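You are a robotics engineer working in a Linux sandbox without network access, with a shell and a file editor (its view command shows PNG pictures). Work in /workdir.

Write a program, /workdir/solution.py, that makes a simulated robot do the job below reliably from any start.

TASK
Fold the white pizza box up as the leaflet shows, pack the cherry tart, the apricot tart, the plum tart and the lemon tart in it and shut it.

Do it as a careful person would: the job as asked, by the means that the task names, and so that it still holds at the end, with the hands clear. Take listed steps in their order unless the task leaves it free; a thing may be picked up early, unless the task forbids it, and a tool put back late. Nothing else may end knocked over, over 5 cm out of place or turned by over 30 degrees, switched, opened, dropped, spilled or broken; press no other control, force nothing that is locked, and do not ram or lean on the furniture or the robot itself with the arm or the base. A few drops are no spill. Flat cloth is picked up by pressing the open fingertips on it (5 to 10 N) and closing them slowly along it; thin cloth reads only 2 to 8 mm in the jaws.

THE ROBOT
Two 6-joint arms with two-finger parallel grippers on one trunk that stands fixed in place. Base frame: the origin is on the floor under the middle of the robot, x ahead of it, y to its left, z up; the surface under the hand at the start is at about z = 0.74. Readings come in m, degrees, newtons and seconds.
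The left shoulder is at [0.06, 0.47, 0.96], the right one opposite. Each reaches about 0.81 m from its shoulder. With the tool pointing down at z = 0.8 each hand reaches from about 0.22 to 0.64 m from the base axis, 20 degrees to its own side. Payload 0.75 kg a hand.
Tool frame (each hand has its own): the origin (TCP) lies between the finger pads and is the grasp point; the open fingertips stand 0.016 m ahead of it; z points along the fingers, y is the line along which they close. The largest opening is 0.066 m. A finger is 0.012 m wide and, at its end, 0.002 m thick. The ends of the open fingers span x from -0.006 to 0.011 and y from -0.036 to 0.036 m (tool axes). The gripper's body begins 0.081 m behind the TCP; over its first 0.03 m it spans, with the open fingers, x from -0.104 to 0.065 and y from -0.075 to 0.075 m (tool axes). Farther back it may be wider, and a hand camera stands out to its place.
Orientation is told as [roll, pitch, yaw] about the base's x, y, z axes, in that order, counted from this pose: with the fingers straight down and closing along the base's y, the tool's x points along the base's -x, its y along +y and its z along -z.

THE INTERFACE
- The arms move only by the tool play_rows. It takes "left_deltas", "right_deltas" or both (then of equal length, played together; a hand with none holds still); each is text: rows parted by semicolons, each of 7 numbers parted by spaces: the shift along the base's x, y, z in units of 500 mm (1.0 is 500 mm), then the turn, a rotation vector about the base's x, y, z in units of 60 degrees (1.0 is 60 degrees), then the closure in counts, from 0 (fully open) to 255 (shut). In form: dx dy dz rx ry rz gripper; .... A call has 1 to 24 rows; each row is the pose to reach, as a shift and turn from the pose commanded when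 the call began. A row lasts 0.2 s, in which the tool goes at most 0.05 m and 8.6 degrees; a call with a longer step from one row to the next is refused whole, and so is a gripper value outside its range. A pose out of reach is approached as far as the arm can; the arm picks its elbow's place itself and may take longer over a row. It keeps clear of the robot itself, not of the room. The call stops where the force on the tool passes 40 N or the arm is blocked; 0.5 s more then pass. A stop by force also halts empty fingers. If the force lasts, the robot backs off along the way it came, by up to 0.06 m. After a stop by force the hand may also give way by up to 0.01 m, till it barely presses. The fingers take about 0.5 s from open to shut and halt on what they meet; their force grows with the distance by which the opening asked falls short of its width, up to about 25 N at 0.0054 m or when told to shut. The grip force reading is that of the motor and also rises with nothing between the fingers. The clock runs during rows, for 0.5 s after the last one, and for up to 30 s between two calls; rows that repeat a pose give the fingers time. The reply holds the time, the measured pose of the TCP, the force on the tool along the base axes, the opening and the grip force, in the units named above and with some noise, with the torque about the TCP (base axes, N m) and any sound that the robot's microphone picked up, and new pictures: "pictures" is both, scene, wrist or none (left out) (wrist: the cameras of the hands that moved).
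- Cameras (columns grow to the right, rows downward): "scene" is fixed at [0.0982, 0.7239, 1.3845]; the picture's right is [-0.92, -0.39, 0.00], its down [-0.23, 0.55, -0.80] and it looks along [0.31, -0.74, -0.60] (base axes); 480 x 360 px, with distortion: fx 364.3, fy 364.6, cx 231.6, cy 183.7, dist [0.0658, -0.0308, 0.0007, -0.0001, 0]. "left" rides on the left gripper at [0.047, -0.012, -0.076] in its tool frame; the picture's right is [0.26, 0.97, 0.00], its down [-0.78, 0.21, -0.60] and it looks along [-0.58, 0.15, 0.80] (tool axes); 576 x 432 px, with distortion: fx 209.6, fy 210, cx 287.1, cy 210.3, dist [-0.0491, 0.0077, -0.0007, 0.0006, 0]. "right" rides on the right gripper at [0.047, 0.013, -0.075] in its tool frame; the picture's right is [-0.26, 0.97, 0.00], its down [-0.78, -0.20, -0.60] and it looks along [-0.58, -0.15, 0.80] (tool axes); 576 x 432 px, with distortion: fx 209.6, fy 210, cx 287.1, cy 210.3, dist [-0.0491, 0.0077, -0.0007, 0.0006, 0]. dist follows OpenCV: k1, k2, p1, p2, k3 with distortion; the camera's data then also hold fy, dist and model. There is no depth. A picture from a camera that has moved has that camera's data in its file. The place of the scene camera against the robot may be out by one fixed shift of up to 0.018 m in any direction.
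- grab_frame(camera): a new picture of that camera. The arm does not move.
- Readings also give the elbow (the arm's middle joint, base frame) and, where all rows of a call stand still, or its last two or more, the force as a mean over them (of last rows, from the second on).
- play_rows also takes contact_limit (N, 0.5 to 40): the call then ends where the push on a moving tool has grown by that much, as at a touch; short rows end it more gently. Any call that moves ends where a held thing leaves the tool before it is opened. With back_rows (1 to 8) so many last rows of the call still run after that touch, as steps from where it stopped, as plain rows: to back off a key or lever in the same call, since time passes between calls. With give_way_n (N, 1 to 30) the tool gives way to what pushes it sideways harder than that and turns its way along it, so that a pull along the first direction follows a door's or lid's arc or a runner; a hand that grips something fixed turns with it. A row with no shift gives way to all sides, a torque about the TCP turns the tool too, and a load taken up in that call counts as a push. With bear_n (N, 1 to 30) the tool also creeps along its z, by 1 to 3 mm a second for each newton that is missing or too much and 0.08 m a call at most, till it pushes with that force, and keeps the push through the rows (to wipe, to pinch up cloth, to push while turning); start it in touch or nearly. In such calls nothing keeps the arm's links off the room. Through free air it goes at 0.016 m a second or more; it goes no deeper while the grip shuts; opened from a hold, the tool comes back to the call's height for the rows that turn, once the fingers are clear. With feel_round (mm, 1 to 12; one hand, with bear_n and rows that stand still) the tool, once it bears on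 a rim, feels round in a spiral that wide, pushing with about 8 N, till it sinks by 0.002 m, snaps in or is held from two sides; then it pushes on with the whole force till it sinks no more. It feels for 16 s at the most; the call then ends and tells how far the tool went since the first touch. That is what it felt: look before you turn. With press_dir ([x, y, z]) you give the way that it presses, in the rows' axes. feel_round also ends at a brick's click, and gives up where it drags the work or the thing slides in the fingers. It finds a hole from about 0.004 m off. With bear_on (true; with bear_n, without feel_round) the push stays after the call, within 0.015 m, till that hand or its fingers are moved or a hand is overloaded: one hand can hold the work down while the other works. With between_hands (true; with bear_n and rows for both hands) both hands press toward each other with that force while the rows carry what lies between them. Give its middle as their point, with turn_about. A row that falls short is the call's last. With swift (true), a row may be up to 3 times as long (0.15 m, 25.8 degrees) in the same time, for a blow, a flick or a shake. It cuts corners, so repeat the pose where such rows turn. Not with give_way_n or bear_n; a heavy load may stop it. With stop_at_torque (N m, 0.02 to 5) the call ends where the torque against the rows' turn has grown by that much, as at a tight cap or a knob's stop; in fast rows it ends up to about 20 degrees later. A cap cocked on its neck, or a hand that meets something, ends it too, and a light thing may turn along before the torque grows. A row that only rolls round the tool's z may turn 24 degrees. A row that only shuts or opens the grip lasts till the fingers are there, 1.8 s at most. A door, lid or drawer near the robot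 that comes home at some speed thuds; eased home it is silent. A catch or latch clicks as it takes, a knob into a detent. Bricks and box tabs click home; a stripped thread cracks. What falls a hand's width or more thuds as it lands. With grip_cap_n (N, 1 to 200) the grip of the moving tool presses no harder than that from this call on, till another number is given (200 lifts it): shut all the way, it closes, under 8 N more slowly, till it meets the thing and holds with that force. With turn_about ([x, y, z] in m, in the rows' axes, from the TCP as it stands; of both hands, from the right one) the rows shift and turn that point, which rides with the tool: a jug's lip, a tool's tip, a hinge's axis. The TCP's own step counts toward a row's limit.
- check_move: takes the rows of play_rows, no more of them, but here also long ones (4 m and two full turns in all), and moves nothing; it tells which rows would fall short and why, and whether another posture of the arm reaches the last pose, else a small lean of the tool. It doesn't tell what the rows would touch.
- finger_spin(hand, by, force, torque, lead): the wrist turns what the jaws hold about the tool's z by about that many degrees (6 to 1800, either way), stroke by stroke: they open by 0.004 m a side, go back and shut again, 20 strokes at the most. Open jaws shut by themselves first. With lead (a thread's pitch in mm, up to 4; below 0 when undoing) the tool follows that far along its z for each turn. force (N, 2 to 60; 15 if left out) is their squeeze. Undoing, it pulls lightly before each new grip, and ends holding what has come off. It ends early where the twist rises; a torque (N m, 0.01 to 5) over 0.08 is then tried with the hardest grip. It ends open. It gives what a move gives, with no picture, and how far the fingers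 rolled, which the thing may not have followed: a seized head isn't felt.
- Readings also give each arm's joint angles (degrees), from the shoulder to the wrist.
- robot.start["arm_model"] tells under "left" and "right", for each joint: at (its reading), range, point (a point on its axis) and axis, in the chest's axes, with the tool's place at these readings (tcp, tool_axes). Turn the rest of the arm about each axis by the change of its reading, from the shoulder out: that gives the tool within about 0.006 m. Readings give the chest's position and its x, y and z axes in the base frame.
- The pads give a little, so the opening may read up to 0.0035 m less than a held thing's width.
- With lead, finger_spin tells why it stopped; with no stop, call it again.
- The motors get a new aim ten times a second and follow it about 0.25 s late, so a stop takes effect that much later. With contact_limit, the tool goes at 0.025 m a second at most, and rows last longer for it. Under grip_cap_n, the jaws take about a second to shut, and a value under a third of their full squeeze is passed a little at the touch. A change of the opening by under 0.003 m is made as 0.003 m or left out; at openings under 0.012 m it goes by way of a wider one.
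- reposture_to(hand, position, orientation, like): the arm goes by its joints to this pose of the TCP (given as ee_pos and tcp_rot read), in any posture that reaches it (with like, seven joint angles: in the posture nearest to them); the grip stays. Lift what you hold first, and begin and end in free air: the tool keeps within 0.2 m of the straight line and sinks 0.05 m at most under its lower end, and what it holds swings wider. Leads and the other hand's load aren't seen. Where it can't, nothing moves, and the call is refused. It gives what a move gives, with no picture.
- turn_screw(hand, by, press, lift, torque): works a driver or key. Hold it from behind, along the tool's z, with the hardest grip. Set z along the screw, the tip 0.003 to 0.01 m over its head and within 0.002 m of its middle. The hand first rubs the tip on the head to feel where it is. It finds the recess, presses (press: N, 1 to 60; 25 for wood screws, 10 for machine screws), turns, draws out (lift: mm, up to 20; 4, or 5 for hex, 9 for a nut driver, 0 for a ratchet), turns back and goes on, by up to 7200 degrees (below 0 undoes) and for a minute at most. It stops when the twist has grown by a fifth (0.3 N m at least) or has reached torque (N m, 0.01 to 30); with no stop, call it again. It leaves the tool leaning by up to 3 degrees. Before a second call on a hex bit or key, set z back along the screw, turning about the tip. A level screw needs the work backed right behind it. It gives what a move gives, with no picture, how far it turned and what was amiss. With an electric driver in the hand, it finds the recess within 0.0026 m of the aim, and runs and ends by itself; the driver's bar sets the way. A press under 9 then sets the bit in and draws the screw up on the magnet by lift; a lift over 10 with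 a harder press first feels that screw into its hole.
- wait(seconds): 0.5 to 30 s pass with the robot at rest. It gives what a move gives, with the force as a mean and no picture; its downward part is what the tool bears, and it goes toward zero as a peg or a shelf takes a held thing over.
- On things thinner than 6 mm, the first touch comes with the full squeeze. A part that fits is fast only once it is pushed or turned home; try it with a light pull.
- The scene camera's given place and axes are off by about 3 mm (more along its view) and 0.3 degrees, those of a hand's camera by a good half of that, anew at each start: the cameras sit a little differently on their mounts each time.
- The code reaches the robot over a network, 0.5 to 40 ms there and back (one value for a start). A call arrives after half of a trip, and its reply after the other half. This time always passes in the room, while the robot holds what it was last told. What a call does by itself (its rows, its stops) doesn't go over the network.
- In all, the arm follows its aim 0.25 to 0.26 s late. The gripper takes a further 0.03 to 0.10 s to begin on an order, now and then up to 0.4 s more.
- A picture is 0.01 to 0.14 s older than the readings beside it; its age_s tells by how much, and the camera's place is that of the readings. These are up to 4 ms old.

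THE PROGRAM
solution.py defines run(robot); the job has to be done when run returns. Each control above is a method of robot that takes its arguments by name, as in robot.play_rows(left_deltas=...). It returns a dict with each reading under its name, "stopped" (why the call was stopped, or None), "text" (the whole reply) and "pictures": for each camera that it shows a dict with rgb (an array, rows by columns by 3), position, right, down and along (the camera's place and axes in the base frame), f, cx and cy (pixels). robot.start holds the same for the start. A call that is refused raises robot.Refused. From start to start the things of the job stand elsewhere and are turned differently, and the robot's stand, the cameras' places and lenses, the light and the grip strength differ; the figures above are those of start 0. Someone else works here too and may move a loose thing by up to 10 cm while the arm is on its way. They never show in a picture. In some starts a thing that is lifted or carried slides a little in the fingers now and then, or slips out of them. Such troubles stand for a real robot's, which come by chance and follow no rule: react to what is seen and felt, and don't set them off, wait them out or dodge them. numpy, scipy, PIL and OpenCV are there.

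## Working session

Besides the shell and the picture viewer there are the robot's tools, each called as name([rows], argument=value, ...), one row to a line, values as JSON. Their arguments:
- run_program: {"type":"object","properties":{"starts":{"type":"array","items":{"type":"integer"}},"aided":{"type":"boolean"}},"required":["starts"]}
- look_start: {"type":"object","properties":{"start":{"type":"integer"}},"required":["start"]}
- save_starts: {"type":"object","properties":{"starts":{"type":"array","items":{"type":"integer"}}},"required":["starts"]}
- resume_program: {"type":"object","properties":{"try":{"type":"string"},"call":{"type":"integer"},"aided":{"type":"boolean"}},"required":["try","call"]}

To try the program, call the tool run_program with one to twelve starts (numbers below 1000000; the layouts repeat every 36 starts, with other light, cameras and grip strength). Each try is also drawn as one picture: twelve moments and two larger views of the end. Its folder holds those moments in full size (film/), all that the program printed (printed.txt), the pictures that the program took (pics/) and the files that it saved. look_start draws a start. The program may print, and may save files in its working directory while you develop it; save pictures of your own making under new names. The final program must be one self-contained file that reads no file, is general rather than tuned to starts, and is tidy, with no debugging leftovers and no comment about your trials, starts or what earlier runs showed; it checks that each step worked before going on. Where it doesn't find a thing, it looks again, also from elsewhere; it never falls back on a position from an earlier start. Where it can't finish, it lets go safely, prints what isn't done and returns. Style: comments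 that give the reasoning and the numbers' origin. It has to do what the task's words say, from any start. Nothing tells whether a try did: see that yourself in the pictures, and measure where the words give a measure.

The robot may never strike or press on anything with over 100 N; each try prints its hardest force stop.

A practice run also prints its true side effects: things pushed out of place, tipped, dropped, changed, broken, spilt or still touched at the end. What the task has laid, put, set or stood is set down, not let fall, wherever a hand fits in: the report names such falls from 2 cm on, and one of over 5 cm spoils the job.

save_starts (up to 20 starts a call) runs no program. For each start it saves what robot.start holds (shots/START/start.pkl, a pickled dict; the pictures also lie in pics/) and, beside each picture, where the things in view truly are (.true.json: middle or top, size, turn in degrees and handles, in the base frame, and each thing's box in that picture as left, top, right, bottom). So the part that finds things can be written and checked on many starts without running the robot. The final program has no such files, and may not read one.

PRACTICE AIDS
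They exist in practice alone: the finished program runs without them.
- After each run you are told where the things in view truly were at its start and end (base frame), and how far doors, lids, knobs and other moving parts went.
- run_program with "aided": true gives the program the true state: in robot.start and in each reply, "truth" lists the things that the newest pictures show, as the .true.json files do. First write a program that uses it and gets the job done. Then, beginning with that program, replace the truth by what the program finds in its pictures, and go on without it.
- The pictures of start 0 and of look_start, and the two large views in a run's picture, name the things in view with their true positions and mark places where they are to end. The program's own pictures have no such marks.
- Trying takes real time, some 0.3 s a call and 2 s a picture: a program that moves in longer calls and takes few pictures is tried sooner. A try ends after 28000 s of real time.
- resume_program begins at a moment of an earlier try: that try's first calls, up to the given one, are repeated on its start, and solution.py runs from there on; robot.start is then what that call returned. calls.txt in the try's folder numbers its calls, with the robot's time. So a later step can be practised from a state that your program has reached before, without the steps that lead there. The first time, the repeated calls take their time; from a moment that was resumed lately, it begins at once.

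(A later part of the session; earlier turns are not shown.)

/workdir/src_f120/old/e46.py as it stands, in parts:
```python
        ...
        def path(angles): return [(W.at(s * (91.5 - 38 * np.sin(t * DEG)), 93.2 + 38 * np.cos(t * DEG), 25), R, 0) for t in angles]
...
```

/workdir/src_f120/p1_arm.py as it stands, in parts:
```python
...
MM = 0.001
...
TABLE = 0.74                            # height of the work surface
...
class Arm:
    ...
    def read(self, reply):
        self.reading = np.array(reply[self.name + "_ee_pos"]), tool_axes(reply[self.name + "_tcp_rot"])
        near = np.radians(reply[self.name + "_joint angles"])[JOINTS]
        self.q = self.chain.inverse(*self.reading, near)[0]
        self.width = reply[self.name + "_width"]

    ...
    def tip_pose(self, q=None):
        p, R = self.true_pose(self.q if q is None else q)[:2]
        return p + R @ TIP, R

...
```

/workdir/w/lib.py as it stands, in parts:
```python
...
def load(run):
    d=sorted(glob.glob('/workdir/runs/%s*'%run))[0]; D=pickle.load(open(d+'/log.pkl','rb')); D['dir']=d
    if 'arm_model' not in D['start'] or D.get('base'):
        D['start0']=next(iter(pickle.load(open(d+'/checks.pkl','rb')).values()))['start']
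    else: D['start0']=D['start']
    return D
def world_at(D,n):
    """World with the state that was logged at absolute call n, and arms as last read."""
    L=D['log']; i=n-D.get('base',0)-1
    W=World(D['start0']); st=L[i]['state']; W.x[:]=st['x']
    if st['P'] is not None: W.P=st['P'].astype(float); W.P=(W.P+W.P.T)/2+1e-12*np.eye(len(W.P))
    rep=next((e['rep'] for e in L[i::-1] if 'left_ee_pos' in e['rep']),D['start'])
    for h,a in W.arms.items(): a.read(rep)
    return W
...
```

```bash
cd /workdir && cat > w/slide.py <<'EOF'
exec(open('/workdir/w/lib.py').read())
import os
for d in sorted(sum((glob.glob('/workdir/runs/%s_*'%r) for r in sys.argv[1:]),[])):
    if not os.path.exists(d+'/log.pkl'): continue
    D=load(os.path.basename(d)); out=[]; z0=None; L=D['log']
    for i,e in enumerate(L):
        if e['name']=='play_rows' and e['tag'].endswith('pick') and e['args'].get('grip_cap_n')==3:
            h='left' if 'left_deltas' in e['args'] else 'right'
            a=world_at(D,D['base']+i+1).arms[h]; z0=(a.tip_pose()[0][2]-TABLE)/MM; w0=a.width/MM; t0=e['rep']['time']
        if z0 is not None and e['name']=='grab_frame' and h in e['rep']['pictures']:
            a=world_at(D,D['base']+i+1).arms[h]
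            if 0.038<a.width<0.056:
                tip,R=a.tip_pose()
                for t in e['rep'].get('truth') or []:
                    if 'tart' in t['name'] and t['centre'][2]>0.77:
                        out.append('%s z0=%.0f s=%.1f w%.0f>%.0f'%(t['name'][:2],z0,(t['centre'][2]-tip[2])/MM-(11-z0),w0,a.width/MM))
            z0=None
    if out: print(os.path.basename(d)[:3],os.path.basename(d)[9:],' | '.join(out))
EOF
python3 w/slide.py 101 102 103 110 111 117 121 122
```

```text
101 7 ch z0=9 s=0.9 w46>46 | ap z0=8 s=0.0 w50>50 | pl z0=11 s=1.1 w49>49 | le z0=8 s=0.3 w49>49
102 5 ch z0=9 s=-2.5 w47>47 | ap z0=10 s=1.1 w49>49 | pl z0=10 s=-0.4 w50>50 | le z0=12 s=0.5 w49>48
103 10 ch z0=9 s=2.1 w47>48 | ap z0=12 s=1.4 w47>47 | pl z0=11 s=1.6 w49>49 | le z0=10 s=0.9 w49>49
110 15 ch z0=11 s=-5.7 w50>46 | ap z0=11 s=0.8 w46>47 | pl z0=10 s=1.3 w50>50 | le z0=10 s=0.8 w48>48
110 23 ch z0=8 s=1.8 w51>51 | ap z0=10 s=0.6 w52>51 | pl z0=10 s=2.2 w51>51 | le z0=12 s=0.5 w48>48
110 27 ch z0=10 s=0.5 w45>46 | ap z0=10 s=0.3 w48>48 | pl z0=9 s=0.1 w50>50 | le z0=11 s=1.9 w51>51
110 29 ch z0=10 s=-0.2 w49>50 | ap z0=11 s=2.2 w46>47 | pl z0=10 s=0.6 w47>47 | le z0=13 s=1.0 w49>49
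110 3 ch z0=9 s=-0.4 w49>49 | ap z0=12 s=0.6 w48>48 | pl z0=8 s=-0.5 w47>47 | le z0=10 s=1.2 w49>49
110 4 ch z0=9 s=0.4 w47>47 | ap z0=11 s=1.4 w46>46 | pl z0=10 s=-1.0 w50>52 | le z0=10 s=1.0 w49>49
111 12 ch z0=10 s=0.8 w45>46 | ap z0=11 s=1.9 w46>46 | pl z0=10 s=1.0 w45>46 | le z0=10 s=1.7 w50>50
111 13 ch z0=10 s=0.0 w48>48 | ap z0=9 s=0.9 w45>46 | pl z0=11 s=0.7 w49>49 | le z0=10 s=1.7 w50>50
111 17 ch z0=9 s=1.0 w52>52 | ap z0=9 s=2.4 w49>49 | pl z0=9 s=0.3 w50>50 | le z0=10 s=1.3 w52>52
111 26 ch z0=11 s=0.1 w48>48 | ap z0=11 s=2.0 w48>48 | pl z0=10 s=0.3 w47>46 | le z0=12 s=1.4 w49>49
111 35 ch z0=9 s=-5.8 w50>50 | ap z0=13 s=1.6 w51>51 | pl z0=9 s=-1.0 w50>50 | le z0=11 s=0.8 w51>51
111 6 ch z0=10 s=-0.6 w49>49 | ap z0=9 s=0.6 w50>50 | pl z0=9 s=-0.0 w49>49 | le z0=10 s=0.5 w47>47
111 8 ch z0=9 s=0.2 w48>48 | ap z0=11 s=1.6 w48>49 | pl z0=9 s=0.4 w50>50 | le z0=9 s=1.0 w46>46
111 9 ch z0=10 s=1.6 w50>50 | ap z0=10 s=1.5 w51>50 | pl z0=9 s=-0.7 w50>50 | le z0=11 s=1.3 w51>51
117 16 ch z0=10 s=1.3 w46>46 | ap z0=10 s=0.2 w47>47 | pl z0=10 s=1.3 w48>48 | le z0=11 s=1.4 w48>48
117 19 ch z0=9 s=0.5 w50>50 | ap z0=10 s=2.6 w49>49 | pl z0=9 s=0.8 w52>51 | le z0=9 s=1.6 w50>49
117 20 ch z0=10 s=0.4 w44>45 | ap z0=10 s=1.1 w47>47 | pl z0=10 s=1.2 w48>48 | le z0=11 s=1.0 w45>43
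117 21 ch z0=9 s=0.4 w49>49 | ap z0=12 s=1.5 w50>50 | pl z0=10 s=1.3 w50>49 | le z0=11 s=0.6 w46>47
117 24 ch z0=10 s=1.8 w50>50 | ap z0=11 s=1.6 w51>51 | pl z0=10 s=1.8 w51>51 | le z0=9 s=0.2 w51>51
117 28 ch z0=9 s=-5.1 w47>47 | ap z0=10 s=-0.3 w45>48 | pl z0=8 s=0.8 w50>50 | le z0=10 s=0.9 w49>49
117 30 ch z0=10 s=-2.8 w50>50 | ap z0=9 s=0.1 w48>48 | pl z0=11 s=0.7 w51>51 | le z0=11 s=0.2 w50>50
117 31 ch z0=10 s=1.6 w49>49 | ap z0=11 s=2.2 w46>47 | pl z0=10 s=2.2 w50>50 | le z0=12 s=0.7 w49>49
117 32 ch z0=8 s=-0.1 w46>46 | ap z0=13 s=1.1 w50>50 | pl z0=7 s=0.2 w46>47 | le z0=10 s=1.3 w49>49
117 33 ch z0=9 s=1.4 w51>51 | ap z0=12 s=0.8 w49>49 | pl z0=11 s=0.9 w49>49 | le z0=10 s=-0.3 w52>52
117 34 ch z0=9 s=1.3 w50>50 | ap z0=12 s=1.4 w45>45 | pl z0=9 s=1.5 w47>47 | le z0=11 s=1.1 w50>50
121 16 ch z0=9 s=1.0 w48>48 | ap z0=10 s=0.3 w46>47 | pl z0=9 s=0.9 w48>48 | le z0=11 s=1.4 w46>47
121 19 ch z0=8 s=0.1 w50>50 | ap z0=10 s=1.7 w50>50 | le z0=10 s=1.4 w50>50
121 30 ch z0=9 s=0.4 w50>50 | ap z0=11 s=0.9 w49>49 | le z0=11 s=-0.1 w49>49
121 40 ch z0=10 s=0.3 w45>46 | ap z0=10 s=0.9 w46>46 | le z0=10 s=0.2 w50>50
121 43 ch z0=10 s=1.5 w45>46 | ap z0=11 s=0.4 w50>50 | pl z0=11 s=0.9 w47>47 | le z0=10 s=-0.2 w50>50
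122 20 ch z0=7 s=0.8 w46>46 | ap z0=8 s=1.1 w44>45 | pl z0=7 s=1.6 w49>49 | le z0=8 s=1.5 w46>46
122 30 ap z0=8 s=0.6 w51>50
122 33 ap z0=9 s=0.6 w47>47
```

```bash
cd /workdir && ls && cat mk.sh && wc -l src/*.py && diff -r src src_f120 | head -150
```

```text
__pycache__
cfg.json
mk.sh
o.sh
pics
runs
shots
solution.py
src
src_ctx10
src_ctx12
src_ctx13
src_ctx15
src_ctx9
src_f120
src_ok096
src_ok101
src_ok117
start0
w
#!/bin/bash
# [PEEK='"a","b"'] mk.sh until tries [run step]  : development build;  mk.sh final : the program alone
cd /workdir
if [ "$1" = final ]; then cat src/p?_*.py > solution.py; else
echo "{\"until\": ${1:-99}, \"tries\": ${2:-3}, \"resume\": [\"${3:-}\", ${4:-0}], \"peek\": [${PEEK:-}]}" > cfg.json
cat src/p?_*.py src/z_dbg.py > solution.py; fi
python3 -m py_compile solution.py && python3 -m pyflakes solution.py 2>/dev/null | grep -v imported; true
   192 src/p1_arm.py
   127 src/p2_box.py
   510 src/p3_see.py
   334 src/p4_move.py
   346 src/p5_fold.py
   629 src/p6_job.py
    91 src/z_dbg.py
  2229 total
diff -r src/p6_job.py src_f120/p6_job.py
16c16
< GRASP_HEIGHT = 7        # mm: clear of the table, and so low that a tart can slide 12 mm and still be held
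---
> GRASP_HEIGHT = 9        # mm: low on the cup, clear of the table
33d32
<         self.taken = None               # point and pose at which the tart in hand was gripped
55d53
<             # the search covers 0.35 m round the middle of the arms' reach
136c134
<         for back in (100, 58, 37, 37, 37):
---
>         for back in (100, 55, 35, 35, 35):
142c140
<             if back == 37 and shift < 3 * MM or shift > 35 * MM or hand.height > 130:
---
>             if back == 35 and shift < 3 * MM or shift > 35 * MM or hand.height > 130:
147c145
<         hand.move(pose.backed(24), pose, stride=10)
---
>         hand.move(pose.backed(22), pose, stride=10)
149c147
<         hand.tart, self.taken = name, (point, pose)
---
>         hand.tart = name
155d152
<         """The cup tapers, and reads 45 to 50 mm where it is held."""
157d153
<             hand.tart = None
168,177d163
<     def put_back(self, hand):
<         """Carry the tart in hand back over the box, and set it down where it was taken."""
<         name, (point, pose) = hand.tart, self.taken
<         hand.move(*[hand.here()] * 4)   # empty jaws need this time to shut
<         self.check_held(hand, name)
<         hand.rise(self.world.top() + 40)
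<         hand.move(pose.opened(0).backed(100).raised(max(hand.height - 100, 0)), pose.opened(0).backed(60), stride=20)
<         self.put(hand, name, pose, FULL_WIDTH)
<         self.tarts[name] = point, 5 * MM
< 
590c576
<             for tries in range(5):
---
>             for _ in range(3):
592,593d577
<                     if hand.tart and tries < 3:
<                         self.put_back(hand)
```

```bash
cd /workdir && cat src/p6_job.py
```

```text
# ---------------------------------------------------------------------------------------------
# The job.

# Where the box lies (x, y, yaw, with the lid to the left) until its sides stand, until its front
# wall is locked, and from then on: there the arms reach all round the part in hand with their
# elbows well bent, and keep clear of the robot's own shelf. Last in each line: how far at least
# the box's middle has to be from the table's edge.
STATIONS = np.array([(0.412, -0.115, -6 * DEG, 0.125), (0.403, -0.04, -6 * DEG, 0.105), (0.408, -0.035, 0, 0.112)])
# What the blank and the hands low down take up there, as (half width, least y, most y) in mm
WORK_SPACE = ((150, -205, 372), (45, -380, 392))
# Places of the tarts in the box, far one first; the fingers go into the gaps between them
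LID_END_PLACES, FRONT_END_PLACES = ((35, 36), (-33, 36)), ((33, -30), (-33, -30))
TABLE_FRICTION = 0.45   # of the card on the table, measured
GRASP_HEIGHT = 7        # mm: clear of the table, and so low that a tart can slide 12 mm and still be held
TART_GRIP = 3           # N: a tart weighs about 0.4 N and would keep a dent from 7 N on
# (angle, spread) of the back wall, the lid and the flap; a lid that is let go half way springs open
LID_STATES = {"ajar": ((90, 2), (61, 5), (48, 13)), "ajar or shut": ((88, 2), (80, 15), (60, 18)),
              "shut": ((88, 2), (93, 4), (86, 4)), "sprung": ((52, 4), (45, 13), (45, 13))}


def tarts_show(views):
    """Whether the packed tarts are in sight; a shut lid hides them all."""
    return any(len(find_tarts(view, TABLE + CARD)) > 1 for view in views)


class Job(Rig):
    def __init__(self, robot):
        super().__init__(robot)
        self.sides_raised = self.lid_creased = False
        self.packed = {}                # name -> its place in the box
        self.taken = None               # point and pose at which the tart in hand was gripped

    @property
    def lid_hand(self):
        return self.hands["left" if self.world.sense > 0 else "right"]

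    @property
    def front_hand(self):
        return self.hands["right" if self.world.sense > 0 else "left"]

    # ---- finding things

    def look_down(self, hand, point, z, lean=None):
        pose = hand.reaching(point, z, hand.best_lean((point, z)) if lean is None else lean, FULL_WIDTH)
        hand.fly(pose)
        hand.arrive(pose)

    def find_blank(self):
        """Find the flat blank anywhere in reach, and learn from it how the arms truly stand."""
        world = self.world
        views = [world.view(name, picture) for name, picture in self.robot.start["pictures"].items()]
        for lookout in ((0.42, 0.2), (0.34, 0.3), (0.5, 0.28), None):
            # the search covers 0.35 m round the middle of the arms' reach
            world.x[PLACE][:2], world.x[YAW] = (0.42, 0), 0
            x, y, yaw = world.search(views, range(-88, 90, 4), 0.35, 0.02)
            # the blank's two ends look much alike from afar; its middle lies 83 mm from the floor's
            if self.locate(views, [(x, y, yaw), (x - 0.165 * np.sin(yaw), y + 0.165 * np.cos(yaw), yaw + np.pi)], 20):
                break
            if lookout is None:
                raise Failed("the blank is not in sight")
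            for hand in self.hands.values():
                self.look_down(hand, np.multiply(lookout, (1, hand.side)), 220)
            views = self.views("scene", *HANDS)

    def calibrate(self):
        """Look at the blank from high and from low, there with the fingertips before the card."""
        spots, scenes = self.drag_spots(), self.views("scene")
        for hand, spot in spots.items():
            self.look_down(hand, self.world.at(*spot), 190)
        scenes += self.observe("scene", *HANDS)[:1]
        for z in (70, 45):
            self.move({hand: [hand.reaching(self.world.at(*spot), z, hand.best_lean((self.world.at(*spot), z)), FULL_WIDTH)]
                       for hand, spot in spots.items()})
            for view in self.observe(*[hand.name for hand in spots]):
                view.arm.learn()
                if self.world.sight_fingertips(view):
                    del spots[self.hands[view.arm.name]]
            if not spots:
                break
        for view in scenes:
            self.world.aim(view)
        self.edge = max(map(table_edge, scenes))

    def find_box_again(self):
        """Look for the box, folded as it is, up to 0.15 m from where it was."""
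        world = self.world
        for away in (210, 130):
            z = max(200, world.top() + 70)
            self.look_down(self.front_hand, world.at(-20, -away), z)
            self.lid_hand.rise(z)
            self.look_down(self.lid_hand, world.at(-20, away + 130), z)
            views = self.views("scene", *HANDS)
            if self.lid_creased:
                self.expect_lid("sprung" if tarts_show(views) else "shut")
            if self.locate(views, [(*world.x[PLACE][:2], world.x[YAW]), world.search(views, range(-32, 33, 4), 0.15, 0.005)], 8):
                return
        raise Failed("the box is not in sight")

    def find_tart(self, name):
        """Where a tart is; if that isn't known, each hand searches its own side of the table."""
        z = max(240, self.world.top() + 50)
        # (x, y, lean): together these views cover the table from the robot's shelf to the end of its reach
        places = (0.43, 0.42, 4), (0.36, 0.42, -15), (0.43, 0.26, 4), (0.36, 0.3, -20), (0.56, 0.42, 4), (0.56, 0.26, 4), (0.3, 0.26, 4)
        lookouts = [(hand, np.array([x, y * hand.side]), lean) for x, y, lean in places for hand in self.hands.values()]
        for hand, point, lean in [(self.front_hand, self.world.at(0, -50), 4)] * self.world.locked + lookouts:
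            if name in self.tarts:
                break
            hand.rise(z)
            self.look_down(hand, point, z, lean)
            self.note_tarts(self.views(hand.name, "scene"))
        if name not in self.tarts:
            raise Failed(f"the {name} tart is not in sight")
        return self.tarts[name][0]

    # ---- handling tarts

    def hand_for(self, point):
        return self.hands["left" if point[1] > self.world.at(0, 40)[1] else "right"]

    def grasp_pose(self, hand, point, lean):
        """Beside the robot's own shelf (x under 0.19) the jaws close along it and lean away from it."""
        pose = hand.reaching(point, GRASP_HEIGHT, lean, FULL_WIDTH)
        if point[0] < 0.28:
            pose = pose._replace(axes=frame([sin(lean), 0, -cos(lean)], np.array([0, 1.0, 0])))
        return pose.shifted(pose.axes[:, 2] * [1, 1, 0] * 8 * MM)

    def pick(self, hand, name, lean):
        """Look at a tart closely, follow it if it has been moved a little, and grip it gently."""
        point = self.find_tart(name)
        hand.rise(self.world.top() + 50)
        hand.fly(self.grasp_pose(hand, point, lean).backed(130))
        # The last look is from just over the tart, and has to agree with the one before:
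        # the open jaws clear the cup by only 5 mm a side.
        for back in (100, 58, 37, 37, 37):
            hand.arrive(self.grasp_pose(hand, point, lean).backed(back), stride=20)
            views = self.views(hand.name)
            self.tarts.pop(name, None)
            self.note_tarts(views)
            point, shift = self.find_tart(name), np.linalg.norm(self.find_tart(name) - point)
            if back == 37 and shift < 3 * MM or shift > 35 * MM or hand.height > 130:
                break
        if shift > 3 * MM or hand.height > 130:
            raise Failed(f"the {name} tart has been moved")
        pose = self.grasp_pose(hand, point, lean)
        hand.move(pose.backed(24), pose, stride=10)
        hand.move(*[pose.opened(0)] * 6, cap=TART_GRIP)
        hand.tart, self.taken = name, (point, pose)
        del self.tarts[name]
        hand.move(pose.opened(0).raised(30), stride=15)
        self.check_held(hand, name)

    def check_held(self, hand, name):
        """The cup tapers, and reads 45 to 50 mm where it is held."""
        if not 38 < hand.width < 60:
            hand.tart = None
            raise Failed(f"the {name} tart is not in the fingers")

    def put(self, hand, name, pose, opening):
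        """Lower a tart until it just bears on what is under it, and let go."""
        hand.arrive(pose.opened(0).raised(25), stride=15)
        self.check_held(hand, name)
        hand.move(pose.opened(0).pressing(2), stride=6)
        hand.tart = None
        hand.move(*[pose.opened(opening)] * 3, pose.opened(opening).raised(60), stride=10)

    def put_back(self, hand):
        """Carry the tart in hand back over the box, and set it down where it was taken."""
        name, (point, pose) = hand.tart, self.taken
        hand.move(*[hand.here()] * 4)   # empty jaws need this time to shut
        self.check_held(hand, name)
        hand.rise(self.world.top() + 40)
        hand.move(pose.opened(0).backed(100).raised(max(hand.height - 100, 0)), pose.opened(0).backed(60), stride=20)
        self.put(hand, name, pose, FULL_WIDTH)
        self.tarts[name] = point, 5 * MM

    def stations(self):
        """Where the box should lie, now and later: (x, y, yaw)."""
        world = self.world
        x, y, yaw, clear = STATIONS[2 if world.locked else int(self.sides_raised):].T
        return np.column_stack([np.maximum(x, self.edge + clear), y * world.sense,
                                yaw * world.sense + np.round(world.x[YAW] / np.pi) * np.pi])

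    def off_station(self):
        return self.stations()[0] - np.r_[self.world.x[PLACE][:2], self.world.x[YAW]]

    def way_to_go(self):
        """How far the box's ends are from where they should be (mm)."""
        change = self.off_station()
        return (np.linalg.norm(change[:2]) + 0.2 * abs(change[2])) / MM

    def room(self, points):
        """Gap (mm) between tarts at these points and the space that the box and the hands need,
        at the box's stations and on its way there."""
        on_the_way = [(self.stations()[0] - t * self.off_station(), WORK_SPACE[:1]) for t in np.linspace(1, 0, 7)]
        gaps = []
        for (*middle, yaw), spaces in on_the_way + [(station, WORK_SPACE) for station in self.stations()[-2:]]:
            x, y = ((np.atleast_2d(points) - middle) @ turn(UP * yaw)[:2, :2] / MM).T
            gaps += [np.hypot(np.maximum(np.abs(x) - half, 0), np.maximum(np.maximum(least - y, y - most), 0))
                     for half, least, most in spaces]
        return np.min(gaps, 0) - TART_RADIUS / MM

    def handy(self, hand, point):
        """Whether a tart there can be taken with the small lean that packing needs."""
        return point[0] > 0.28 and hand.ease(hand.reaching(point, GRASP_HEIGHT, 15)) > -3

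    def note_packed(self, name, point):
        """Count a tart as packed if it stands within the walls, whether set down or slipped there."""
        place = self.world.local(np.r_[point, TABLE])[:2]
        if self.world.locked and np.abs(place).max() < 68:
            self.packed[name] = place

    def free_place(self, hand):
        """The first free place in the box, shifted as far as the tarts in it make needful."""
        def gaps(points):
            return np.linalg.norm(points[:, None] - [*self.packed.values(), (1000, 0)], axis=2).min(1)

        places = np.array(LID_END_PLACES + FRONT_END_PLACES if hand is self.lid_hand else FRONT_END_PLACES + LID_END_PLACES)
        place = places[np.minimum(gaps(places), 55).argmax()]
        grid = np.mgrid[-50:51, -46:53].reshape(2, -1).T
        return grid[np.argmin(np.linalg.norm(grid - place, axis=1) + 10 * np.maximum(63 - gaps(grid), 0))]

    def clear_space(self):
        """Set aside every tart that is in the way or awkward to reach."""
        for name in [name for name in FILLINGS if name not in self.packed]:
            self.note_packed(name, self.find_tart(name))
        for name in [name for name in FILLINGS if name not in self.packed]:
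            point = self.find_tart(name)
            hand = self.hand_for(point)
            if self.room(point)[0] > 2 and self.handy(hand, point):
                continue
            # well within the table and short of the leaflet, which stands behind the blank
            spots = np.mgrid[0.35:0.6:0.01, 0.3:0.52:0.01].reshape(2, -1).T * [1, hand.side]
            others = np.array([middle for other, (middle, _) in self.tarts.items() if other != name] + [(0, 0)])
            tight = np.minimum(self.room(spots) - 20, np.linalg.norm(spots[:, None] - others, axis=2).min(1) / MM - 88)
            cost = np.linalg.norm(spots - point, axis=1) / MM - 20 * np.minimum(tight, 0)
            spot = next(spot for spot in spots[np.argsort(cost)] if self.handy(hand, spot))
            lean = -12 if point[0] < 0.28 else hand.best_lean((point, GRASP_HEIGHT), (spot, GRASP_HEIGHT))
            self.pick(hand, name, lean)
            pose = self.grasp_pose(hand, spot, lean)
            hand.move(pose.opened(0).raised(30), stride=20)
            self.put(hand, name, pose, FULL_WIDTH)
            self.tarts[name] = spot, 5 * MM

    # ---- placing the box

    def drag_spots(self):
        """A flat spot for each hand's fingertips, clear of the robot's shelf and the table's edge."""
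        world = self.world

        def spot(y, walls, ys):
            # 35 mm short of a wall that stands, or else short of the blank's outline
            xs = np.arange(0, 51 if max(map(world.angle, walls)) > 5 else 76, 5)
            return min(((x, other) for x in xs for other in ys), key=lambda spot: np.hypot(spot[0], spot[1] - y) * MM
                       + 10 * max(max(0.33, self.edge + 0.04) - world.at(*spot)[0], 0))

        flat = max(map(world.angle, ("front", "front ear+"))) < 3
        return {self.lid_hand: spot(215, ["wing+"], range(165, 266, 10)),
                self.front_hand: spot(-115, ["side+"], (-125, -115, -75, -45)) if flat else spot(-30, ["side+"], (-45, -30))}

    def drag(self, press):
        """Slide the box to its station under two fingertips, whose friction beats the table's."""
        world, change, starts = self.world, self.off_station(), {}
        for hand, spot in self.drag_spots().items():
            end = self.stations()[0][:2] + turn(UP * change[2])[:2, :2] @ (world.at(*spot) - world.at(0, 0))[:2]
            starts[hand] = spot, hand.best_lean((world.at(*spot), 3), (end, 3), wrist=24)
            hand.fly(hand.reaching(world.at(*spot), 110, starts[hand][1]))
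        self.move({hand: [hand.reaching(world.at(*spot), 60, lean)] for hand, (spot, lean) in starts.items()})
        self.observe(*HANDS)
        poses = {hand: hand.reaching(world.at(*spot), CARD / MM, lean) for hand, (spot, lean) in starts.items()}
        self.move({hand: [pose.raised(12)] for hand, pose in poses.items()}, 20)
        self.move({hand: [pose.pressing(press)] for hand, pose in poses.items()}, 5)
        # Slowly, since card slips less so. The fingertips turn with the box, as they would
        # otherwise hold it from turning.
< truncated lines 276-324 >
...e("inner") < 11:
                Crease(hem.hand, "inner").set_to(10)
            hem.hand.fly(hem.outer(-110, 110, 0, 30))
            hem.crease_top()
            self.observe(*HANDS)
            if world.doubt("top") > VAGUE or world.angle("top") < 40:
                raise Failed("the top of the front wall is not creased")
        if world.angle("front") < 80:
            hem.hand.fly(hem.outer(-100, 115, -10, 30))
            hem.roll_over()
        else:
            hem.hand.fly(hem.outer(3, 110, 0))
            hem.hand.move(hem.outer(3, 60, 0, 0, 30), hem.outer(3, 9, 0, 0, 30), *[hem.outer(3, 9, 0)] * 4, stride=10, cap=FULL_GRIP)
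        hem.lock()
        hem.press_home()
        if self.clicks < 1:
            raise Failed("the tabs have not clicked into their slots")
        world.lock()
        self.lid_hand.unhold()

    def crease_wing(self, s):
        """A wing slides in past the side only if it stands at 87 degrees or more."""
        Crease(self.lid_hand, named("wing", s), 260).set_to(86.5)

    def crease_flap(self):
        """Only half creased, the flap springs against the inner wall, and that keeps the lid shut."""
        Crease(self.lid_hand, "flap").set_to(48)

    def behind_lid(self, angle):
        """The shut fingers on the outside of the lid, which turns with the back wall at this angle.
        Under 12 degrees the gripper's body would come down to the height of a tart."""
        angle = max(angle, 12)
        return self.lid_hand.pose(0, 96.6 + 205 * cos(angle) + 3 * sin(angle), 1.4 + 205 * sin(angle),
                                  -np.interp(angle, (60, 90), (55, 35)))

    def on_lid(self, gape, r, hand=None, lean=-35):
        """The shut fingers r out on the lid, which gapes by this angle from the upright back wall."""
        return (hand or self.lid_hand).pose(0, 97.5 - r * cos(gape) + 3 * sin(gape), 49.4 + r * sin(gape) + 2.6 * cos(gape), lean)

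    def lid_slope(self):
        return min(self.world.angle("back") + 0.8 * self.world.angle("lid"), 90)

    def get_behind_lid(self):
        hand, pose = self.lid_hand, self.behind_lid(self.lid_slope() - 10)
        hand.rise(self.world.top() + 50)
        hand.fly(pose.backed(110).raised(max(self.world.top() - 70, 60)))
        hand.arrive(pose.backed(110), pose.shifted(self.world.towards(0, 45 * MM)))
        hand.move(pose, stride=15, cap=FULL_GRIP)

    def raise_lid(self):
        """Lift the lid by a wing until a finger fits behind it, then push the back wall upright."""
        world, hand = self.world, self.lid_hand
        self.front_hand.hold(0, -22, 25, 14)

        def on_wing(angle, opening=0):
            return hand.pose(-87.6, 96.6 + 172 * cos(angle) - 20 * sin(angle), 1.4 + 172 * sin(angle) + 20 * cos(angle),
                             0.3 * angle - 10, opening, crosswise=True)

        if world.angle("back") < 13:
            hand.fly(on_wing(0, 24).raised(90))
            hand.arrive(on_wing(self.lid_slope(), 24).raised(40))
            self.observe(hand.name)
            start = max(self.lid_slope(), 0)
            hand.move(on_wing(start, 24), *[on_wing(start)] * 4, stride=20, cap=12)
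            if not 1.2 < hand.width < 5:
                raise Failed("the wing is not between the fingers")
            world.expect("back", 18, 13)
            world.expect("lid", 4, 3)
            hand.move(*map(on_wing, np.linspace(start, 70, 15)[1:]), stride=20)
            hand.move(*map(on_wing, range(65, 19, -5)), *[on_wing(20, 24)] * 2, on_wing(20, 24).backed(80), stride=20)
            self.observe(*HANDS)
            if world.doubt("back") > VAGUE or world.angle("back") < 13:
                raise Failed("the lid does not stay lifted")
        self.get_behind_lid()
        world.expect("back", 35, 13)
        hand.move(*map(self.behind_lid, np.linspace(self.lid_slope() - 15, 90, 15)), *[self.on_lid(gape, 150) for gape in (85, 80, 75, 70)], stride=20)
        hand.move(*map(self.behind_lid, (90, 75, 60, 45, 30)), self.behind_lid(27).backed(90), stride=20)
        self.front_hand.unhold()
        self.observe("scene", self.front_hand.name)
        if world.doubt("back") > VAGUE or world.angle("back") < 25:
            raise Failed("the back wall does not stay up")
        hand.park()

    # ---- packing and shutting

    def pack(self, name):
        world = self.world
        self.clear_space()
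        if name in self.packed:
            return
        hand = self.hand_for(self.find_tart(name))
        other = self.front_hand if hand is self.lid_hand else self.lid_hand
        if abs(other.here().tip[1]) < 0.3:
            other.park()
        place = self.free_place(hand)
        lean = min(hand.best_lean((self.find_tart(name), GRASP_HEIGHT), (world.at(*place), GRASP_HEIGHT)), 20)
        self.pick(hand, name, lean)

        def goal():
            return self.grasp_pose(hand, world.at(*place), lean).raised(CARD / MM).opened(0)

        # as low as can be: the one hand has to pass over the raised lid, the other over the front wall
        if hand is self.lid_hand:
            high = world.top() + 30
            way = [hand.here().raised(high - 30), goal().raised(high).shifted(world.towards(0, 0.12))]
        else:
            way = [hand.here().raised(38)]
        hand.arrive(*way, goal().raised(65), stride=25)
        self.check_held(hand, name)
        self.observe(hand.name, "scene")
        self.put(hand, name, goal(), 60)
        seen = find_tarts(self.views(hand.name)[0], TABLE + CARD)
        if name in seen:
            self.note_packed(name, seen[name][0])
        if name not in self.packed:
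            raise Failed(f"the {name} tart is not seen in the box")
        hand.move(*[pose.opened(60) for pose in way[::-1]])

    def before_box(self):
        return self.front_hand.pose(-15, -185, 120, 24)

    def expect_lid(self, state):
        for name, (angle, spread) in zip(("back", "lid", "flap"), LID_STATES[state]):
            self.world.expect(name, angle, spread)

    def lid_is_down(self):
        self.expect_lid("ajar or shut")
        self.observe("scene", *HANDS, slid=6)
        return self.world.doubt("lid") < VAGUE and self.world.angle("back") + self.world.angle("lid") > 170

    def astride(self, gape, r=None, lean=-35):
        """The open fingers, one of them r out on the lid; if no r is given, so far out that at the
        full lean the other one is just behind the back wall."""
        pose = self.on_lid(gape, r or (53.5 + 3 * sin(gape)) / cos(gape), lean=lean)
        return pose.shifted(self.world.towards(0, cos(lean), sin(lean)) * FULL_WIDTH / 2 * MM).opened(FULL_WIDTH)

    def lower_lid(self):
        """Push on the lid far out. While its own crease is new and stiff, the back wall rises first."""
        world, hand = self.world, self.lid_hand
        self.get_behind_lid()
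        angles = np.linspace(self.lid_slope(), 90, 11)
        world.expect("back", 40, 13)
        hand.move(*map(self.behind_lid, angles), stride=20)
        self.lid_creased = True
        hand.arrive(*[self.astride(gape, np.interp(gape, (45, 65), (110, 150)), np.interp(gape, (40, 70), (-12, -35)))
                      for gape in range(85, 29, -5)], stride=12)
        self.expect_lid("ajar")
        self.observe("scene", self.front_hand.name)
        hand.move(self.astride(24, lean=-12), self.astride(22, lean=-12), stride=8)

    def lower_sprung_lid(self):
        """A creased lid would give first and jam its wings behind the ears. So the back wall itself
        is pushed upright, against the other hand, and the fingers then open over the lid."""
        world, hand, front = self.world, self.lid_hand, self.front_hand

        def on_back(angle, opening=0, lean=-55):
            pose = hand.pose(0, 96.6 + 37 * cos(angle) + 2.5 * sin(angle), 1.4 + 37 * sin(angle), lean, opening)
            return pose.shifted(world.towards(0, -cos(lean), -sin(lean)) * opening / 2 * MM)

        front.arrive(front.pose(0, -160, 90, 50), front.pose(0, -125, 35, 50))
        front.move(front.pose(0, -100, 30, 50), stride=10)
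        hand.rise(world.top() + 50)
        hand.fly(on_back(40).backed(170).raised(60))
        hand.arrive(on_back(40).backed(130), on_back(40).backed(40))
        hand.move(on_back(40).backed(40), cap=FULL_GRIP)
        hand.guide(*map(on_back, range(40, 91, 10)))
        hand.guide(*[on_back(90, opening) for opening in np.linspace(0, FULL_WIDTH, 9)])
        hand.guide(*[on_back(90, FULL_WIDTH, lean) for lean in (-48, -41, -35)])
        front.arrive(front.pose(0, -150, 50, 50), self.before_box(), stride=20)
        self.expect_lid("ajar")
        self.observe("scene", front.name)

    def tuck_flap(self):
        """One hand holds the lid ajar and keeps the box from sliding, while the other bends the
        flap in past the inner wall. Only when the lid is half way down may that hand draw back."""
        world, hand, front = self.world, self.lid_hand, self.front_hand

        def flank(y, z, push):
            # leaning by 24 degrees, the flank of the shut fingers is upright and bears on the flap's edge
            return front.pose(0, y - 2, z, 24)._replace(push=world.towards(0, push))

        front.arrive(front.pose(0, -150, 118, 24), flank(-123, 92, 0), stride=20)
        hand.bias = np.zeros(3)
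        hand.guide(self.astride(22).pressing(2))
        hand.guide(self.astride(22)._replace(push=world.towards(0, -2, -3)), gain=(0, 0.6))
        for y, z, push in ((-116, 91, 0), (-108, 88, 1), (-96, 70, 3), (-86, 66, 4), (-79, 63, 4), (-78, 58, 4)):
            front.guide(flank(y, z, push), stride=5, gain=(0.6, 0.6))
        # The edge has to slide down the flank, which so near the hinge takes 8 N or more.
        # Its friction then holds the box, and the finger behind the back wall is taken off.
        for press in range(3, 20, 3):
            hand.guide(self.astride(9, lean=-29).pressing(press), stride=5, gain=(0, 0))
            if hand.here().tip[2] < self.astride(11, lean=-29).tip[2]:
                break
        self.move({front: [flank(-83, 56, 3).shifted(front.bias), flank(-90, 57, 0)],
                   hand: [self.astride(0, lean=-29).pressing(min(press, 10))]}, 3)

    def close_lid(self):
        """The hand on the lid rises only a little until the lid is seen to stay down."""
        hand, front = self.lid_hand, self.front_hand
        for _ in range(4):
            try:
                self.tuck_flap()
            except Failed as trouble:
                print(f"While tucking the flap in: {trouble}.")
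            away = front.here().raised(4).shifted(self.world.towards(0, -18 * MM))
            front.arrive(away, away.raised(40), self.before_box(), stride=12)
            hand.move(hand.here(), self.astride(22, lean=-12), stride=8)
            if self.lid_is_down():
                return hand.move(hand.here().raised(30), hand.pose(0, 160, 130, -35, FULL_WIDTH), stride=15)
        raise Failed("the flap does not go in")

    def shut(self):
        front = self.front_hand
        front.fly(self.before_box())
        front.move(self.before_box(), cap=FULL_GRIP)
        try:
            self.observe("scene", front.name)
            if self.world.angle("back") < 75:
                (self.lower_sprung_lid if self.lid_creased else self.lower_lid)()
                self.close_lid()
            front.arrive(self.on_lid(18, 168, front, 24), self.on_lid(12, 168, front, 24), stride=15)
            front.move(self.on_lid(2, 168, front, 24), self.on_lid(-1.5, 168, front, 24).pressing(3), stride=4)
            front.arrive(self.on_lid(3, 168, front, 24), self.before_box(), stride=15)
            if tarts_show(self.views(front.name)) or not self.lid_is_down():
                raise Failed("the lid does not stay shut")
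        except Failed:
            if self.lid_creased:
                self.expect_lid("sprung")
            raise

    # ---- the whole

    def steps(self):
        """(what is to be done, how), in the leaflet's order."""
        yield "finding the blank", self.find_blank
        yield "learning how the arms stand", self.calibrate
        yield "placing the blank", self.centre
        for s in (1, -1):
            yield "raising the sides", self.with_room(self.lid_hand, self.raise_side, s, slack=5)
        yield "folding the back ears in", self.with_room(None, self.fold_ears, "back")
        yield "folding the front ears in", self.with_room(None, self.fold_ears, "front")
        yield "folding and locking the front wall", self.fold_front
        for s in (1, -1):
            yield "folding the lid's wings", self.with_room(self.front_hand, self.crease_wing, s, slack=11 if s > 0 else 18)
        yield "folding the lid's flap", self.with_room(self.front_hand, self.crease_flap, slack=18)
        # the back wall would jam under ears that rest much short of square
        yield "setting the back ears square", self.with_room(None, self.fold_ears, "back", 154, 86)
        yield "raising the back wall and the lid", self.raise_lid
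        for name in FILLINGS:
            yield f"packing the {name} tart", lambda name=name: self.pack(name)
        yield "shutting the lid", self.shut

    def with_room(self, idle, step, *arguments, slack=12):
        """The step, begun with the box at its station, the tarts clear and the idle hand parked."""
        def prepared():
            for hand in self.hands.values():
                hand.unhold()
            self.clear_space()
            self.centre(5 if self.setbacks else slack)
            if idle and abs(idle.here().tip[1]) < 0.38:
                idle.park()
            step(*arguments)
        return prepared

    def let_go(self):
        for hand in sorted(self.hands.values(), key=lambda hand: hand.pin):
            for tries in range(5):
                try:
                    if hand.tart and tries < 3:
                        self.put_back(hand)
                    hand.withdraw()
                    break
                except Failed as trouble:
                    print(f"While letting go: {trouble}.")

    def attempt(self, what, step, tries=10):
        for self.setbacks in range(tries):
            try:
                if self.setbacks and step != self.find_blank:
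                    self.find_box_again()
                step()
                return True
            except Failed as trouble:
                print(f"While {what}: {trouble}.")
                self.let_go()
        return False

    def finish(self):
        self.let_go()
        for hand in self.hands.values():
            hand.park()


def run(robot):
    job = Job(robot)
    steps = job.steps()
    for what, step in steps:
        if not job.attempt(what, step):
            print("Not done:", ", ".join(dict.fromkeys([what] + [what for what, _ in steps])) + ".")
            break
    else:
        print("The box is folded, packed and shut.")
    try:
        job.finish()
    except Failed as trouble:
        print(f"While clearing the hands: {trouble}.")
```

```bash
cd /workdir && ./mk.sh final && wc solution.py && grep -n "truth\|cfg.json\|open(" solution.py | head; rm -rf src_f123; cp -r src src_f123
```

```text
  2138  14223 111524 solution.py
```

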